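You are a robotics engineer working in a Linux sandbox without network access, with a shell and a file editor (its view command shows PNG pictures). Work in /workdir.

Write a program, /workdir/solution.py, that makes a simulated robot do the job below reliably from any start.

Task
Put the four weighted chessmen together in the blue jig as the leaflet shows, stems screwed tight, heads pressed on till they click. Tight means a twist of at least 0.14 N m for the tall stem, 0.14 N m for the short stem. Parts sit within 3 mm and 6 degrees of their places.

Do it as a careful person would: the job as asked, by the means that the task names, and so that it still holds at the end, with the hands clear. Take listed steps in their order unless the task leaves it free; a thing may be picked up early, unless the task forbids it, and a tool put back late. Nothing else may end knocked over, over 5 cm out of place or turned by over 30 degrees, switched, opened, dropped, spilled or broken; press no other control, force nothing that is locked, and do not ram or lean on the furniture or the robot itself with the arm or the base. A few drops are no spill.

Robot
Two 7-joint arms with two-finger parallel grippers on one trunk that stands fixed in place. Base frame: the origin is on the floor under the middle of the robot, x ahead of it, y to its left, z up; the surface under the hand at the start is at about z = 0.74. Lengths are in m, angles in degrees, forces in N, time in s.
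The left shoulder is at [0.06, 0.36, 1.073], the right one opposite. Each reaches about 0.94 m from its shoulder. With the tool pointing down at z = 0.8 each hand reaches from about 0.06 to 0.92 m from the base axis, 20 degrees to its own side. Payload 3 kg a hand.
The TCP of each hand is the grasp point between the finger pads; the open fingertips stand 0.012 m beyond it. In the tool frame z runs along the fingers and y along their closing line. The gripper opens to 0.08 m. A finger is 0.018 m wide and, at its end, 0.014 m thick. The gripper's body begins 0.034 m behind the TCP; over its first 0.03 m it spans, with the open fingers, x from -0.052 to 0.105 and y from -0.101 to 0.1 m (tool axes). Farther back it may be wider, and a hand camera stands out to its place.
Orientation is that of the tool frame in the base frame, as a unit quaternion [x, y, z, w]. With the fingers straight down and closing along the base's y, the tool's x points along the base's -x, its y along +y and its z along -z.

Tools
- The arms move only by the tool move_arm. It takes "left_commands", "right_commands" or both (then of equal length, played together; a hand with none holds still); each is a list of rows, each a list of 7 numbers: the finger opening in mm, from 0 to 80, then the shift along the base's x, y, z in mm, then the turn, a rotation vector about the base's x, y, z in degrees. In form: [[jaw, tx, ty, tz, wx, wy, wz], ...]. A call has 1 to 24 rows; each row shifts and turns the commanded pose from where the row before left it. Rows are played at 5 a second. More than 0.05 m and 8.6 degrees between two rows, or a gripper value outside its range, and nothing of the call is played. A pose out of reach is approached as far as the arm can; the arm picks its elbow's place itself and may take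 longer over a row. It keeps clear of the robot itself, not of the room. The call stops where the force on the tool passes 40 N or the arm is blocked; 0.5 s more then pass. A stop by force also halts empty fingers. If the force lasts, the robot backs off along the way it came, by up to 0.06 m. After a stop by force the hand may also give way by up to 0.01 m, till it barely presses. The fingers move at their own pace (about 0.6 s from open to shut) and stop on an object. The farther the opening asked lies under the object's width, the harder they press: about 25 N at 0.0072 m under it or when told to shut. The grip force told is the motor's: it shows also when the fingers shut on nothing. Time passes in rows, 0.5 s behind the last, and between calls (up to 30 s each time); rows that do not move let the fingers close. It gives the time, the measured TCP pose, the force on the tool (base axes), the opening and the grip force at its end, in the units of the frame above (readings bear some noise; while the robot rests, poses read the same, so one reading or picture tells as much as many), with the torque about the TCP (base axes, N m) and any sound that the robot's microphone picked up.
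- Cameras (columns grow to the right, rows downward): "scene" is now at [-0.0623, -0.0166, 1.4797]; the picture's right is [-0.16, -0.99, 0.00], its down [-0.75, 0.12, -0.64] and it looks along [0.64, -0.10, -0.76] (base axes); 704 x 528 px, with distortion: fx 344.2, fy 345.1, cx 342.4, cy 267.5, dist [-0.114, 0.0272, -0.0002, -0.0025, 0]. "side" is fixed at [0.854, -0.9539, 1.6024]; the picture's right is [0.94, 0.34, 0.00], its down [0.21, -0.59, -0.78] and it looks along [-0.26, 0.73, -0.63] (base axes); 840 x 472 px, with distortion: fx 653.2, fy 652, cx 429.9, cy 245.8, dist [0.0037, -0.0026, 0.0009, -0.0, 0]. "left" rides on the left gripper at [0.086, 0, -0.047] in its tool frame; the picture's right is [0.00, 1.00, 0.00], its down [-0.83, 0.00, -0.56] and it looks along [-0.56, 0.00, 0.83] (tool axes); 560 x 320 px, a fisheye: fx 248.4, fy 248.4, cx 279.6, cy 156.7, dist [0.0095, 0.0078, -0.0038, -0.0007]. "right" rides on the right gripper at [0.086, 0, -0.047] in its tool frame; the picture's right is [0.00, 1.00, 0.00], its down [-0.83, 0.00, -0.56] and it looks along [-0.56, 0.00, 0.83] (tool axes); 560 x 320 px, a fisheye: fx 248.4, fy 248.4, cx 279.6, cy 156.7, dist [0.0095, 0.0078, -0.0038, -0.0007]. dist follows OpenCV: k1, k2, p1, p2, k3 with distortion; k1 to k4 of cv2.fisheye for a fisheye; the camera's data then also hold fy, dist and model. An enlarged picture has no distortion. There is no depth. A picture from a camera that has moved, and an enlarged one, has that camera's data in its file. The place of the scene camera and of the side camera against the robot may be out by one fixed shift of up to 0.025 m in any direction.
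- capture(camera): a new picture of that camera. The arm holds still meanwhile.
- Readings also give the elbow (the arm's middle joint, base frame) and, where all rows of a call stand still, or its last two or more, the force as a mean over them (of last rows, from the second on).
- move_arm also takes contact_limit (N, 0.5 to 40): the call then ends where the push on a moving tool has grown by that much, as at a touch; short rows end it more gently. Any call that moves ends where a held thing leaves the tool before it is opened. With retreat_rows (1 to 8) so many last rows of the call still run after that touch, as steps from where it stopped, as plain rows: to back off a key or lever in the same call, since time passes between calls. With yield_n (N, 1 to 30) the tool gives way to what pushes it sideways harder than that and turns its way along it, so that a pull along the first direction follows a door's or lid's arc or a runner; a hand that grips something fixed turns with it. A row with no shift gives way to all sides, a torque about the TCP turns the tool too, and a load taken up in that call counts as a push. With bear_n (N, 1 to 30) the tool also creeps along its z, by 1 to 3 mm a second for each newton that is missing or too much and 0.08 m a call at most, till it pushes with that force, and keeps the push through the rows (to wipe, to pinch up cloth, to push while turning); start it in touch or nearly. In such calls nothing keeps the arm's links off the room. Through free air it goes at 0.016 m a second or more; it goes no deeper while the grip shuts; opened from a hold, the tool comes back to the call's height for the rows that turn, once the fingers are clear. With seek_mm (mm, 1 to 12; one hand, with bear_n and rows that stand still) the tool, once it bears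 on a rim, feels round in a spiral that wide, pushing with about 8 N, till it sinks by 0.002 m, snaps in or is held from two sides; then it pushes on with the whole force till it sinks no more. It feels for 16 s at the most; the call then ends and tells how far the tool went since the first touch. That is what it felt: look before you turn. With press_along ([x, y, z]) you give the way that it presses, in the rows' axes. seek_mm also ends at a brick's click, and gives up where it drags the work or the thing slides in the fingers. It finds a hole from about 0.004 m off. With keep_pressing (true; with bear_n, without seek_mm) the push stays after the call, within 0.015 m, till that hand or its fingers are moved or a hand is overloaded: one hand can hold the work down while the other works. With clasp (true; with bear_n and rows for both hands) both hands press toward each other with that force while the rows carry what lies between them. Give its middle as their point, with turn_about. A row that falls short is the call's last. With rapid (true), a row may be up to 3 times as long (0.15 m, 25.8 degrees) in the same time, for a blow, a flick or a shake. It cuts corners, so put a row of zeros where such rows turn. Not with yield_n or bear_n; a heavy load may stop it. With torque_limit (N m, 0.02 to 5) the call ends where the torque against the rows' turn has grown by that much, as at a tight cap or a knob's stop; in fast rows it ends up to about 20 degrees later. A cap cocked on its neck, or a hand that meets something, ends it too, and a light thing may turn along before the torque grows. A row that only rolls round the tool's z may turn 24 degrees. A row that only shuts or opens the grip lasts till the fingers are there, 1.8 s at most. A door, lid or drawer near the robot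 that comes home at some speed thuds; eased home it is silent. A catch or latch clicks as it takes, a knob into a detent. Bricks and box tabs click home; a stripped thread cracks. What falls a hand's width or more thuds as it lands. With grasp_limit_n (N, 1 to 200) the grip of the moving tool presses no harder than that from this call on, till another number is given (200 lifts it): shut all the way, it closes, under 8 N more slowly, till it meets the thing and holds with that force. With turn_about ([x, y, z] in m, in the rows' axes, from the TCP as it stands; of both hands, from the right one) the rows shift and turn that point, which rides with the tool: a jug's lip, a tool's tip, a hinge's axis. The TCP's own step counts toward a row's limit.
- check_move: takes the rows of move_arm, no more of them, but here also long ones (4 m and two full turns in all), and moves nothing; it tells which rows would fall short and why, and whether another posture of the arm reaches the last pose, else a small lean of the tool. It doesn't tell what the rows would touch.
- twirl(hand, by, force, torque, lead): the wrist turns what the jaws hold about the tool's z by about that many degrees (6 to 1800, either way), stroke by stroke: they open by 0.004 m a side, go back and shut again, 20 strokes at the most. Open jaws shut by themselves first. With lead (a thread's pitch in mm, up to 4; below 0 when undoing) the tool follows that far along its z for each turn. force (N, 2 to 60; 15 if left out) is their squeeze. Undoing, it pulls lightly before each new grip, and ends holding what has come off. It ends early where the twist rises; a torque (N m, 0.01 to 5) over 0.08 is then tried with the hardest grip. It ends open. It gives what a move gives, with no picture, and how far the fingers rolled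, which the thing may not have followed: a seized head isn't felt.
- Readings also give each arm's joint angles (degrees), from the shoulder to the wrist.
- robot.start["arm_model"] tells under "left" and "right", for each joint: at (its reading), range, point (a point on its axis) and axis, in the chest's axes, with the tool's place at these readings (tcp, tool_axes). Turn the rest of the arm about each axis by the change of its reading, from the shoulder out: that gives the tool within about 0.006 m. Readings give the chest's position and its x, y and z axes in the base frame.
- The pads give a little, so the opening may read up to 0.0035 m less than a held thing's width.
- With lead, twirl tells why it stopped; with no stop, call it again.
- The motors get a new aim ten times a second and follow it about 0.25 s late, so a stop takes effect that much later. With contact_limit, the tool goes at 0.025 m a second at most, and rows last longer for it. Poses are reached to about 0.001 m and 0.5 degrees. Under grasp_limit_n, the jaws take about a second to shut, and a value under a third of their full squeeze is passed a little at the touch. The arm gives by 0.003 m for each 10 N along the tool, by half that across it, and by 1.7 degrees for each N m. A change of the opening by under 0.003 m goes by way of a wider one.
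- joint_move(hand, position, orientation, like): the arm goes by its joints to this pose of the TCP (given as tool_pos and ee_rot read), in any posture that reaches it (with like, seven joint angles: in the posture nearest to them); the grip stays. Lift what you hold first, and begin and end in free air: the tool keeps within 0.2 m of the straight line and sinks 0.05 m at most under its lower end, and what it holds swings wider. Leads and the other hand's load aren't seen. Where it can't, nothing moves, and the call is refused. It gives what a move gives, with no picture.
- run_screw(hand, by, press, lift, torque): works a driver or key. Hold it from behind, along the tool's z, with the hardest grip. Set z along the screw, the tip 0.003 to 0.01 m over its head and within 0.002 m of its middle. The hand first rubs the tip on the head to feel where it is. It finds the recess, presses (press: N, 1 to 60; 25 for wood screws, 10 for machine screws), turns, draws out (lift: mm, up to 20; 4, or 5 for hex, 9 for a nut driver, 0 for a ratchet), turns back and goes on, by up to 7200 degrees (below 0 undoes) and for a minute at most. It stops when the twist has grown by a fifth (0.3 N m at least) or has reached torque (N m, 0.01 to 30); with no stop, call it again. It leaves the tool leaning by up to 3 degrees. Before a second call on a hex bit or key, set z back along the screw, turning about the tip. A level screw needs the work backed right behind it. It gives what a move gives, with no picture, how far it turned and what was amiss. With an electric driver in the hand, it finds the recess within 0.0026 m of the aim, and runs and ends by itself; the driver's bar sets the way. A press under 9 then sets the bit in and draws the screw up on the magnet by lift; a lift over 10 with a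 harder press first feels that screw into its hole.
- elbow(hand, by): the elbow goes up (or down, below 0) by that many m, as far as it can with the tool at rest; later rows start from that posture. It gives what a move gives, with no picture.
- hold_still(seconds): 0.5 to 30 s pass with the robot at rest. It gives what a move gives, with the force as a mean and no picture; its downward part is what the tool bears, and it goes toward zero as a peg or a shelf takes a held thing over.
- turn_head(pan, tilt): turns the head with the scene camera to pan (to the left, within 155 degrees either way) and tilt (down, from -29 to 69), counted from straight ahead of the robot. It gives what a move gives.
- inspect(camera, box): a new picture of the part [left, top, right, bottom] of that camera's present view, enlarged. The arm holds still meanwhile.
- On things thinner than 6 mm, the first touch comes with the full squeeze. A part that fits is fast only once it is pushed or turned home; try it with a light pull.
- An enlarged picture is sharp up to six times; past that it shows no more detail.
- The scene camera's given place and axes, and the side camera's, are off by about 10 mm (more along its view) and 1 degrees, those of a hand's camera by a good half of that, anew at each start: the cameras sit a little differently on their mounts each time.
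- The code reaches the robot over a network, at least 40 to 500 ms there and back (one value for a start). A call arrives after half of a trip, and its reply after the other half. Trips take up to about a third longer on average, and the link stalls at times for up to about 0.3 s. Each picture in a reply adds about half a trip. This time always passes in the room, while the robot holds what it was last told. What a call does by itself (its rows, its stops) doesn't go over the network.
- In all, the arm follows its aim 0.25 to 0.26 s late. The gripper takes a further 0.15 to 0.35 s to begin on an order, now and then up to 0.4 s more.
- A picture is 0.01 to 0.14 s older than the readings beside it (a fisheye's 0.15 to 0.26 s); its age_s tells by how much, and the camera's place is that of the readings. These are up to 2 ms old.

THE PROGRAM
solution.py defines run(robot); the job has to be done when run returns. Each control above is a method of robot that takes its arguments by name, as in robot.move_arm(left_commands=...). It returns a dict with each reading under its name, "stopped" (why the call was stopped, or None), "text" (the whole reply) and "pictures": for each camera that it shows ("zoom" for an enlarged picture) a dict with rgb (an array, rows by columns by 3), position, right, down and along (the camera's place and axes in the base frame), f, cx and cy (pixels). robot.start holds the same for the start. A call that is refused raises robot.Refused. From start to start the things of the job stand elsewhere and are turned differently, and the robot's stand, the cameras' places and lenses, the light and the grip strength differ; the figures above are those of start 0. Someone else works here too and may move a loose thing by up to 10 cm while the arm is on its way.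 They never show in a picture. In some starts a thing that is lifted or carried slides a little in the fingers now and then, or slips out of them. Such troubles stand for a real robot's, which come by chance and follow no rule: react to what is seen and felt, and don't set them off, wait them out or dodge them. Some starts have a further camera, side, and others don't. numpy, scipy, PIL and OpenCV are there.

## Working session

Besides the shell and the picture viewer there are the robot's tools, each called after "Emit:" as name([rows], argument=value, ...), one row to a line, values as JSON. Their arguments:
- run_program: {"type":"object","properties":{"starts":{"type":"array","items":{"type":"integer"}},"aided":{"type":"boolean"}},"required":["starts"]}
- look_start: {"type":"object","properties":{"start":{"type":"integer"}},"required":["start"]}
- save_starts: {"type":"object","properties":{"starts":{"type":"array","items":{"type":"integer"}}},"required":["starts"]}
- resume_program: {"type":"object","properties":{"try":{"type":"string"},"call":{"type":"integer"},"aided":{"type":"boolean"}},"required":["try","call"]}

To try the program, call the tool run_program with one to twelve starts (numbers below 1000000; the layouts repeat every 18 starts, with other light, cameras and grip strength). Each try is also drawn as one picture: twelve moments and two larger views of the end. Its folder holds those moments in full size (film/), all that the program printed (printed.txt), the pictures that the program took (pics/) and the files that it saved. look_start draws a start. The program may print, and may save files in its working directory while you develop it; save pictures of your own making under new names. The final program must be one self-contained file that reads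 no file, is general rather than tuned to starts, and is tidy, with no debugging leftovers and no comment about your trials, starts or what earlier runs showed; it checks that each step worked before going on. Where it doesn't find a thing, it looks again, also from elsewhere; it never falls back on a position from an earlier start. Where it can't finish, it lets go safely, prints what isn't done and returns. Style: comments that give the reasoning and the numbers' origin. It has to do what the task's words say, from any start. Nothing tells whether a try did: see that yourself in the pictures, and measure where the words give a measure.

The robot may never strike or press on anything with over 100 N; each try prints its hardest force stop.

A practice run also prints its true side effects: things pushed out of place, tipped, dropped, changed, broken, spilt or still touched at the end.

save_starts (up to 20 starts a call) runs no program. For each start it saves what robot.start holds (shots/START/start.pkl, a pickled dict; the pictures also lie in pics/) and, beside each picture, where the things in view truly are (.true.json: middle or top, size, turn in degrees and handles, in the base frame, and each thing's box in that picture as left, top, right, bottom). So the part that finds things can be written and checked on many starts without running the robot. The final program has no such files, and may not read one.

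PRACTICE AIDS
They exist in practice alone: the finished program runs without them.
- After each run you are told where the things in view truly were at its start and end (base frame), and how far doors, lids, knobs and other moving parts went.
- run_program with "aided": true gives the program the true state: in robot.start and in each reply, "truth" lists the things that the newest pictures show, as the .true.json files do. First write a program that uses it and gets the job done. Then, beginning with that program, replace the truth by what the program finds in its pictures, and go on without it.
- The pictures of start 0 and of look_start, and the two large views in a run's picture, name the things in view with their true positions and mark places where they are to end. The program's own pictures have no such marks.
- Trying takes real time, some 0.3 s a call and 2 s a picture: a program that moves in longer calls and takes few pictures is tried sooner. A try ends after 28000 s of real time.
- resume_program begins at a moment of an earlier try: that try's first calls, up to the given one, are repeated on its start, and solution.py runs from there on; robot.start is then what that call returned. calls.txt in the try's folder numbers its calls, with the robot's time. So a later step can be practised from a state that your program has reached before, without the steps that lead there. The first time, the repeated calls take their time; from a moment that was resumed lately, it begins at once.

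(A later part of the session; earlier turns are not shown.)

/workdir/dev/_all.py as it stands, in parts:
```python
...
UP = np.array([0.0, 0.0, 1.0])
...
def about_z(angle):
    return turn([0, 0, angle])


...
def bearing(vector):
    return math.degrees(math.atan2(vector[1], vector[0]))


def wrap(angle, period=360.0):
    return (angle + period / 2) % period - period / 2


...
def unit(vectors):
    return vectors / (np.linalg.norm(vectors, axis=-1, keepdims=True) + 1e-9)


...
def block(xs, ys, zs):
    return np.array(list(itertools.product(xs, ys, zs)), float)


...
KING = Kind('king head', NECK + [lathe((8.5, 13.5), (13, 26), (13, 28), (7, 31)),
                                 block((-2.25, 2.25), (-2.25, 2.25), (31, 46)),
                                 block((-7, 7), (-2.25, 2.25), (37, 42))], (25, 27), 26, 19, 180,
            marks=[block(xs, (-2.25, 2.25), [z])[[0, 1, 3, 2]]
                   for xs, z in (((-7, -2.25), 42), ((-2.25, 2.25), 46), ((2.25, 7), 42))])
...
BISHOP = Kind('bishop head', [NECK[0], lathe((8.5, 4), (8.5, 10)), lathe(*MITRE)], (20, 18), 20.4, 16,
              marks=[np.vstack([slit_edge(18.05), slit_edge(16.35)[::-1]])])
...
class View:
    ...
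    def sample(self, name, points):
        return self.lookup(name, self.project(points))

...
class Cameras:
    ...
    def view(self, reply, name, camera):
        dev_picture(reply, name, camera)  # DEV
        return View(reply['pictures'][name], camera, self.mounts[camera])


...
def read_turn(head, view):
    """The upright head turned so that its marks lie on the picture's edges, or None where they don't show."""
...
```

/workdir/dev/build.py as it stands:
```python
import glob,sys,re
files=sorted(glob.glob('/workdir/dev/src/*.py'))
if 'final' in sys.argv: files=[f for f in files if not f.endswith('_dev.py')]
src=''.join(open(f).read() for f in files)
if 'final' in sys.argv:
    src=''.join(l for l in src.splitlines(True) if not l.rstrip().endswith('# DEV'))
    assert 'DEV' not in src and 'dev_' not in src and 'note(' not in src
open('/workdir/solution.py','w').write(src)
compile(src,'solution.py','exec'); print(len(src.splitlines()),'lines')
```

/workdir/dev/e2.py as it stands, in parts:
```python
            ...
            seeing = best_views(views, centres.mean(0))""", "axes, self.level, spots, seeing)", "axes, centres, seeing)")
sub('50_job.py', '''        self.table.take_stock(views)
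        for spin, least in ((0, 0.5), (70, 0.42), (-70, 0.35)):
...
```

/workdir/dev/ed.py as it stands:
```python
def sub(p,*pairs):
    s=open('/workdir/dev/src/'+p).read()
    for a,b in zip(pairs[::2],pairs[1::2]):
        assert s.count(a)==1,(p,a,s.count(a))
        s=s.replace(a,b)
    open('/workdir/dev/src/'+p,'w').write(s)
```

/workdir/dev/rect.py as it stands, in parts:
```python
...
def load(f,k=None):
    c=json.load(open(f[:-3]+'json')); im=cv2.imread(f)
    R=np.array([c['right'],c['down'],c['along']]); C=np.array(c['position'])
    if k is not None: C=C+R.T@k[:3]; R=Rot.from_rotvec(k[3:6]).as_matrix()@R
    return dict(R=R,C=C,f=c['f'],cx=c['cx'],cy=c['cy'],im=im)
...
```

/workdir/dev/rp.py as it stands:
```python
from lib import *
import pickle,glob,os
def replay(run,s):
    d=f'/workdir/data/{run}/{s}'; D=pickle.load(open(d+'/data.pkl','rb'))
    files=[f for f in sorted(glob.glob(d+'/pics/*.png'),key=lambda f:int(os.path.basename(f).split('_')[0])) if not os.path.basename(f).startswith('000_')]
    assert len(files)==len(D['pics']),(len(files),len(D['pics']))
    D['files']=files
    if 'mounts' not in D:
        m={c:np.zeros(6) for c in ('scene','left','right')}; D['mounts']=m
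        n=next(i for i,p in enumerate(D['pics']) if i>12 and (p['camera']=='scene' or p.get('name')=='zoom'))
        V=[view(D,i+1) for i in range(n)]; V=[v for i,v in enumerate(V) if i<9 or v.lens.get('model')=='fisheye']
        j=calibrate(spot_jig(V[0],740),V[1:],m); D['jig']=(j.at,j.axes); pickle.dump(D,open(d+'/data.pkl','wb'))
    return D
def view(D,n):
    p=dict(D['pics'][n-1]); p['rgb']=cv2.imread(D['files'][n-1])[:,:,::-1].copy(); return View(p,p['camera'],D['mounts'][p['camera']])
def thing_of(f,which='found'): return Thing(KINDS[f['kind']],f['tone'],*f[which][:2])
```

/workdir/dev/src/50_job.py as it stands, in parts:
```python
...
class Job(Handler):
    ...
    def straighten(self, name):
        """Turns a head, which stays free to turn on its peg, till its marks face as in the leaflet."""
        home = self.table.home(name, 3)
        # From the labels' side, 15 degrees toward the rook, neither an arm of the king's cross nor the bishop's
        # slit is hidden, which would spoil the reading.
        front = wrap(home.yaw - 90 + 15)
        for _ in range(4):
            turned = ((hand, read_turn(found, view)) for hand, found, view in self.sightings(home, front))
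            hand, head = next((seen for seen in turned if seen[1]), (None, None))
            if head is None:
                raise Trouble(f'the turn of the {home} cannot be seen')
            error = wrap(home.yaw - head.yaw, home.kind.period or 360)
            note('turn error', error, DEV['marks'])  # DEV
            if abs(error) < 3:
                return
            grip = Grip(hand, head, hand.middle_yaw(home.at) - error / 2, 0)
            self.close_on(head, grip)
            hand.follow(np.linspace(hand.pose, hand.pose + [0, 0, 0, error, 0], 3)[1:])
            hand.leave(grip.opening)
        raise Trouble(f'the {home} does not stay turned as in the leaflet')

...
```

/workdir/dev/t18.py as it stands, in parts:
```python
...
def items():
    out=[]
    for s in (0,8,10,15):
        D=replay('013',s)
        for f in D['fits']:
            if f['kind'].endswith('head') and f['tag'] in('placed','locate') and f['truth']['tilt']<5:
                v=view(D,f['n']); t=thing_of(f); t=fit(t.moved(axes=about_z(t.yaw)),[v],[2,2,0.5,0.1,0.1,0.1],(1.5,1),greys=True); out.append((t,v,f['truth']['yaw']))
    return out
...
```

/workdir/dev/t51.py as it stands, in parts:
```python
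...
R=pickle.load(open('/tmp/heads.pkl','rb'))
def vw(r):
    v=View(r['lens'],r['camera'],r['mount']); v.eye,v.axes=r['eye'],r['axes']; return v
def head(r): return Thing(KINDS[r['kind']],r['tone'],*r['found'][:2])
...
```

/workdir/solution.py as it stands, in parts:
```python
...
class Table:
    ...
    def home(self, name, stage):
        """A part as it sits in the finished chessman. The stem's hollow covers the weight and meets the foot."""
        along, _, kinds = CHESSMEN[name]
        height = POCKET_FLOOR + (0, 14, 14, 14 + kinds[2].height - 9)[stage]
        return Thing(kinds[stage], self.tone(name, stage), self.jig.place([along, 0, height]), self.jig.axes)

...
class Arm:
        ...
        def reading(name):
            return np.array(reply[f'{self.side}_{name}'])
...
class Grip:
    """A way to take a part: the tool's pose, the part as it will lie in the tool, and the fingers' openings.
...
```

View /tmp/m.png

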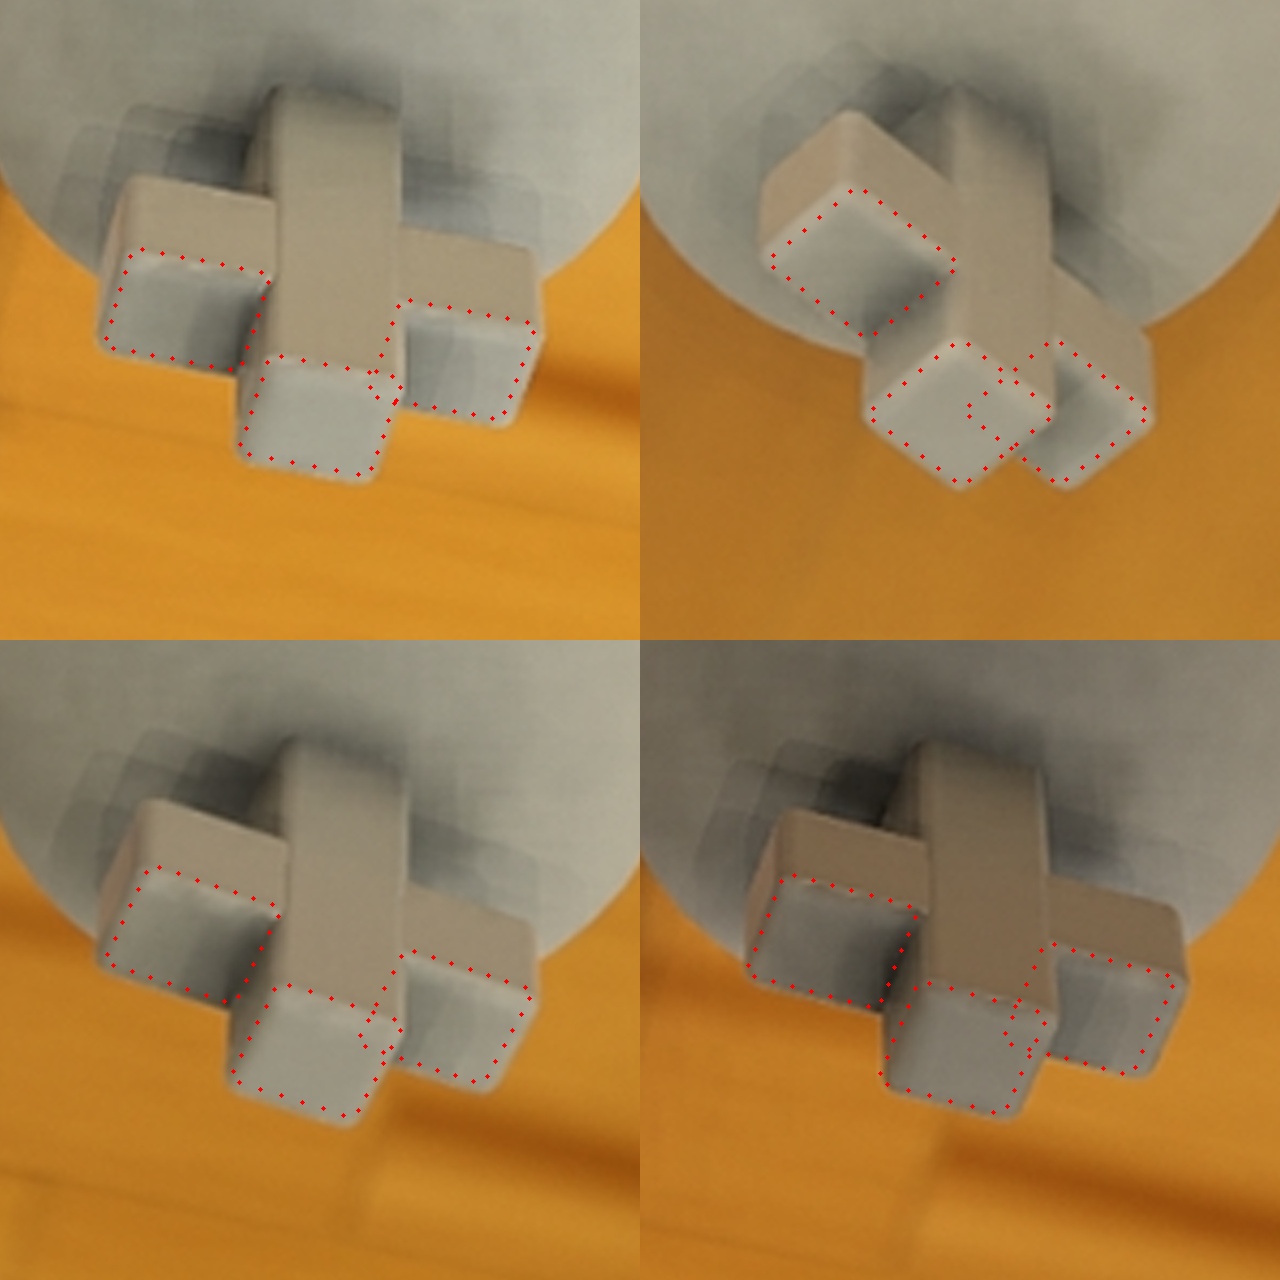

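```bash
cd /workdir/dev && cat > t54.py <<'E'
from t51 import *
import multiprocessing as mp
def scores_of(head,view,yaws,shifts,side,sat,marks,gain=6):
    marks = marks.reshape(-1, 2, 3) @ np.array([about_z(-yaw) for yaw in yaws])[:, None]
    points = marks[:, :, 0] + head.at
    normals = unit(np.cross(marks[:, :, 1], points - view.eye))
    facing = (unit(marks[:, :, 0] * [1, 1, 0] + 3 * UP) * unit(view.eye - points)).sum(-1) > 0.15
    scores = np.zeros(len(yaws))
    for shift in shifts @ view.axes.T:
        inside, outside = (np.array([view.sample(layer, points + shift + s * normals) for layer in ('black', 'pocket')]) for s in (-side, side))
        step = (outside - inside) / (outside + inside + 10)
        step = step.min(0) * facing if head.kind is BISHOP else abs(step).max(0)
        scores = np.maximum(scores, np.nan_to_num(sat(np.maximum(gain * step,0))).mean(1))
    return scores
clip=lambda x:np.clip(x,0,1); soft=lambda x:x/(1+x)
S0=block((-0.3, 0, 0.3), np.linspace(-0.9, 0.9, 7), [0]); S1=block((-0.3,0,0.3), np.linspace(-0.9, 0.9, 13), [0])
V={'old':(S0,0.4,clip,0),'long':(S0,0.4,clip,1),'soft':(S0,0.4,soft,0),'softlong':(S0,0.4,soft,1),'n':(S1,0.2,clip,0),'nlong':(S1,0.2,clip,1),'nsoft':(S1,0.2,soft,0),'nsoftlong':(S1,0.2,soft,1),'nsoftlongS0':(S0,0.25,soft,1)}
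def job(i):
    r=R[i]; th=head(r); v=vw(r); t=read_turn(th,v); per=th.kind.period or 360
    true=r['truth']['yaw']+(180 if th.kind is BISHOP else 0); rel=wrap(r['truth']['yaw']-bearing(v.eye-th.at))
    if t is None: return None
    out={}
    yaws=round(t.yaw)+np.arange(-22,23)
    for k,(S,side,sat,lng) in V.items():
        m=th.kind.marks
        if lng and th.kind is not KING: continue
        if lng: m=m[abs(m[:,3])>0.1]
        sc=gaussian_filter1d(scores_of(th,v,yaws,S,side,sat,m),2,mode='nearest'); out[k]=wrap(yaws[sc.argmax()]-true,per)
    return i,r['kind'],r['tag'],rel,out
if __name__=='__main__':
    with mp.Pool(2) as p: res=[x for x in p.map(job,range(len(R)),8) if x]
    pickle.dump(res,open('/tmp/res1.pkl','wb'))
    def show(name,sel):
        print(name,len(sel))
        for k in V:
            e=np.array([x[4][k] for x in sel if k in x[4]])
            if len(e): print('   %-12s mean %5.2f sd %5.2f max %5.1f >2: %d'%(k,e.mean(),e.std(),abs(e).max(),(abs(e)>2.1).sum()))
    show('king face',[x for x in res if x[1]=='king head' and abs(wrap(x[3],180))>60])
    show('king other',[x for x in res if x[1]=='king head' and abs(wrap(x[3],180))<=60])
    for k in ('queen head','rook head'): show(k,[x for x in res if x[1]==k])
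    show('bishop good',[x for x in res if x[1]=='bishop head' and abs(x[3])<100])
E
OMP_NUM_THREADS=1 timeout 570 python3 t54.py
```

```text
king face 75
   old          mean  0.25 sd  1.14 max   3.0 >2: 3
   long         mean  0.24 sd  1.12 max   3.0 >2: 2
   soft         mean  0.09 sd  0.93 max   2.0 >2: 0
   softlong     mean  0.17 sd  1.08 max   3.0 >2: 1
   n            mean -0.04 sd  0.86 max   3.0 >2: 1
   nlong        mean  0.15 sd  0.81 max   2.0 >2: 0
   nsoft        mean -0.05 sd  0.88 max   3.0 >2: 1
   nsoftlong    mean  0.03 sd  0.86 max   3.0 >2: 1
   nsoftlongS0  mean  0.08 sd  0.89 max   3.0 >2: 1
king other 139
   old          mean -0.11 sd  2.57 max  14.0 >2: 20
   long         mean -0.48 sd  4.03 max  23.0 >2: 36
   soft         mean -0.57 sd  3.38 max  15.0 >2: 35
   softlong     mean -0.58 sd  4.99 max  23.0 >2: 50
   n            mean -0.74 sd  2.85 max  15.0 >2: 23
   nlong        mean -0.83 sd  3.16 max  23.0 >2: 26
   nsoft        mean -0.50 sd  2.52 max  15.0 >2: 22
   nsoftlong    mean -0.69 sd  3.43 max  23.0 >2: 33
   nsoftlongS0  mean -0.50 sd  3.64 max  23.0 >2: 36
queen head 193
   old          mean  0.13 sd  0.88 max   3.0 >2: 1
   soft         mean  0.10 sd  0.64 max   1.0 >2: 0
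   n            mean  0.06 sd  0.51 max   1.0 >2: 0
   nsoft        mean  0.03 sd  0.48 max   1.0 >2: 0
rook head 205
   old          mean  0.00 sd  0.52 max   1.0 >2: 0
   soft         mean  0.09 sd  0.49 max   1.0 >2: 0
   n            mean  0.19 sd  0.56 max   1.0 >2: 0
   nsoft        mean  0.09 sd  0.45 max   1.0 >2: 0
bishop good 170
   old          mean -0.28 sd  1.88 max  17.0 >2: 9
   soft         mean -0.16 sd  1.73 max  16.0 >2: 5
   n            mean -0.21 sd  1.81 max  16.0 >2: 8
   nsoft        mean -0.44 sd  1.94 max  16.0 >2: 14
```

```bash
cd /workdir/dev && cat > t55.py <<'E'
import pickle,numpy as np
res=pickle.load(open('/tmp/res1.pkl','rb'))
w=lambda a,p:(a+p/2)%p-p/2
def line(lo,sel):
    print('%5d %3d'%(lo,len(sel)),*['| %s %5.1f %4.1f %4.1f'%(k,e.mean(),e.std(),abs(e).max()) for k in ('old','soft','n') for e in [np.array([x[4][k] for x in sel])] if len(e)])
print('king, off face-on')
for lo in range(-35,35,10): line(lo,[x for x in res if x[1]=='king head' and lo<=w(x[3]-90,180)<lo+10])
print('bishop at home')
for lo in range(-100,140,20): line(lo,[x for x in res if x[1]=='bishop head' and x[2]=='at home' and lo<=x[3]<lo+20])
print([(x[0],x[2],round(x[3]),x[4]['old']) for x in res if x[1]=='bishop head' and abs(x[3])<100 and abs(x[4]['old'])>2.1])
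print('queen at home')
for lo in range(-22,23,9): line(lo,[x for x in res if x[1]=='queen head' and lo-0.5<=w(x[3],45)<lo+8.5])
E
python3 t55.py
```

```text
king, off face-on
  -35  13 | old   0.6  1.5  4.0 | soft   0.8  1.4  4.0 | n   0.7  1.7  4.0
  -25  20 | old   0.7  1.2  3.0 | soft   0.5  1.2  2.0 | n   0.1  1.0  2.0
  -15  16 | old   0.8  0.8  2.0 | soft   0.2  0.8  2.0 | n  -0.3  0.5  1.0
   -5  18 | old   0.1  0.9  2.0 | soft   0.1  0.8  1.0 | n   0.3  0.7  2.0
    5  11 | old  -0.4  1.2  3.0 | soft  -0.5  0.7  1.0 | n  -0.3  0.6  1.0
   15   4 | old  -1.0  0.7  2.0 | soft  -0.8  0.4  1.0 | n  -0.5  0.5  1.0
   25   6 | old  -0.8  1.2  3.0 | soft  -1.5  1.1  3.0 | n  -0.8  0.9  2.0
bishop at home
 -100   3 | old   0.3  0.5  1.0 | soft   0.7  0.5  1.0 | n   1.0  0.0  1.0
  -80   4 | old   0.5  0.5  1.0 | soft   0.2  1.1  2.0 | n   0.2  0.8  1.0
  -60   9 | old   0.8  2.0  4.0 | soft   0.7  1.2  2.0 | n   0.8  1.2  4.0
  -40  14 | old   0.7  0.7  2.0 | soft   0.1  0.5  1.0 | n   0.6  0.7  2.0
  -20  11 | old   0.5  0.8  2.0 | soft   0.2  0.6  1.0 | n   0.3  1.1  2.0
    0  10 | old   0.3  0.8  1.0 | soft   0.3  0.8  1.0 | n   0.4  0.8  2.0
   20  10 | old  -1.0  0.8  2.0 | soft  -1.0  0.8  2.0 | n  -1.0  0.8  2.0
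   40  14 | old  -0.4  0.6  1.0 | soft   0.0  0.8  1.0 | n  -0.1  1.1  2.0
   60  38 | old  -0.7  0.9  3.0 | soft  -0.2  0.8  3.0 | n  -0.5  1.1  3.0
   80  25 | old  -0.6  0.8  2.0 | soft  -0.5  0.9  2.0 | n  -1.0  1.2  4.0
  100  12 | old  -1.3  1.2  3.0 | soft  -2.5  2.6  8.0 | n  -1.7  1.1  3.0
  120   7 | old  -4.6  3.3  9.0 | soft  -5.1  3.2  9.0 | n  -2.6  2.1  5.0
[(209, 'locate', -42, np.float64(10.0)), (332, 'at home', 78, np.float64(-3.0)), (469, 'locate', -35, np.float64(4.0)), (602, 'at home', -53, np.float64(4.0)), (668, 'locate', -49, np.float64(-17.0)), (761, 'locate', -59, np.float64(-3.0)), (762, 'at home', -57, np.float64(-4.0)), (827, 'at home', 73, np.float64(-3.0)), (828, 'at home', 79, np.float64(-3.0))]
queen at home
  -22  53 | old   0.3  0.8  2.0 | soft   0.2  0.6  1.0 | n   0.0  0.4  1.0
  -13  38 | old   0.0  1.1  3.0 | soft   0.0  0.6  1.0 | n  -0.1  0.5  1.0
   -4  47 | old   0.0  0.8  2.0 | soft   0.1  0.7  1.0 | n   0.2  0.6  1.0
    5  23 | old   0.0  0.8  1.0 | soft   0.0  0.6  1.0 | n   0.2  0.5  1.0
   14  32 | old   0.2  0.7  1.0 | soft   0.2  0.7  1.0 | n   0.0  0.4  1.0
```

```bash
cd /workdir/dev && PYTHONPATH=. python3 - <<'E'
from ed import sub
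sub('50_job.py',
'''        # From the labels' side, 15 degrees toward the rook, neither an arm of the king's cross nor the bishop's
        # slit is hidden, which would spoil the reading.
        front = wrap(home.yaw - 90 + 15)
        for _ in range(4):
''',
'''        # From the labels' side the king's cross is seen face on and the bishop's slit in profile. There a reading
        # is good to 3 degrees, so the error that is let pass has to stay under the other half of the 6 allowed.
        front = wrap(home.yaw - 90)
        for let_pass in (1.5, 1.5, 2.5, 2.5):
''',
'''            if abs(error) < 3:
                return
            grip = Grip(hand, head,''',
'''            if abs(error) < let_pass:
                return
            grip = Grip(hand, head,''')
E
cd /workdir && python3 dev/build.py final && cp solution.py dev/final_037.py && awk 'length>120' solution.py | wc -l; grep -c -i -E "DEV|truth|debug|open\(|pickle|imwrite" solution.py; diff dev/final_034.py solution.py
```

```text
1978 lines
0
0
1903,1906c1903,1906
<         # From the labels' side, 15 degrees toward the rook, neither an arm of the king's cross nor the bishop's
<         # slit is hidden, which would spoil the reading.
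<         front = wrap(home.yaw - 90 + 15)
<         for _ in range(4):
---
>         # From the labels' side the king's cross is seen face on and the bishop's slit in profile. There a reading
>         # is good to 3 degrees, so the error that is let pass has to stay under the other half of the 6 allowed.
>         front = wrap(home.yaw - 90)
>         for let_pass in (1.5, 1.5, 2.5, 2.5):
1912c1912
<             if abs(error) < 3:
---
>             if abs(error) < let_pass:
```

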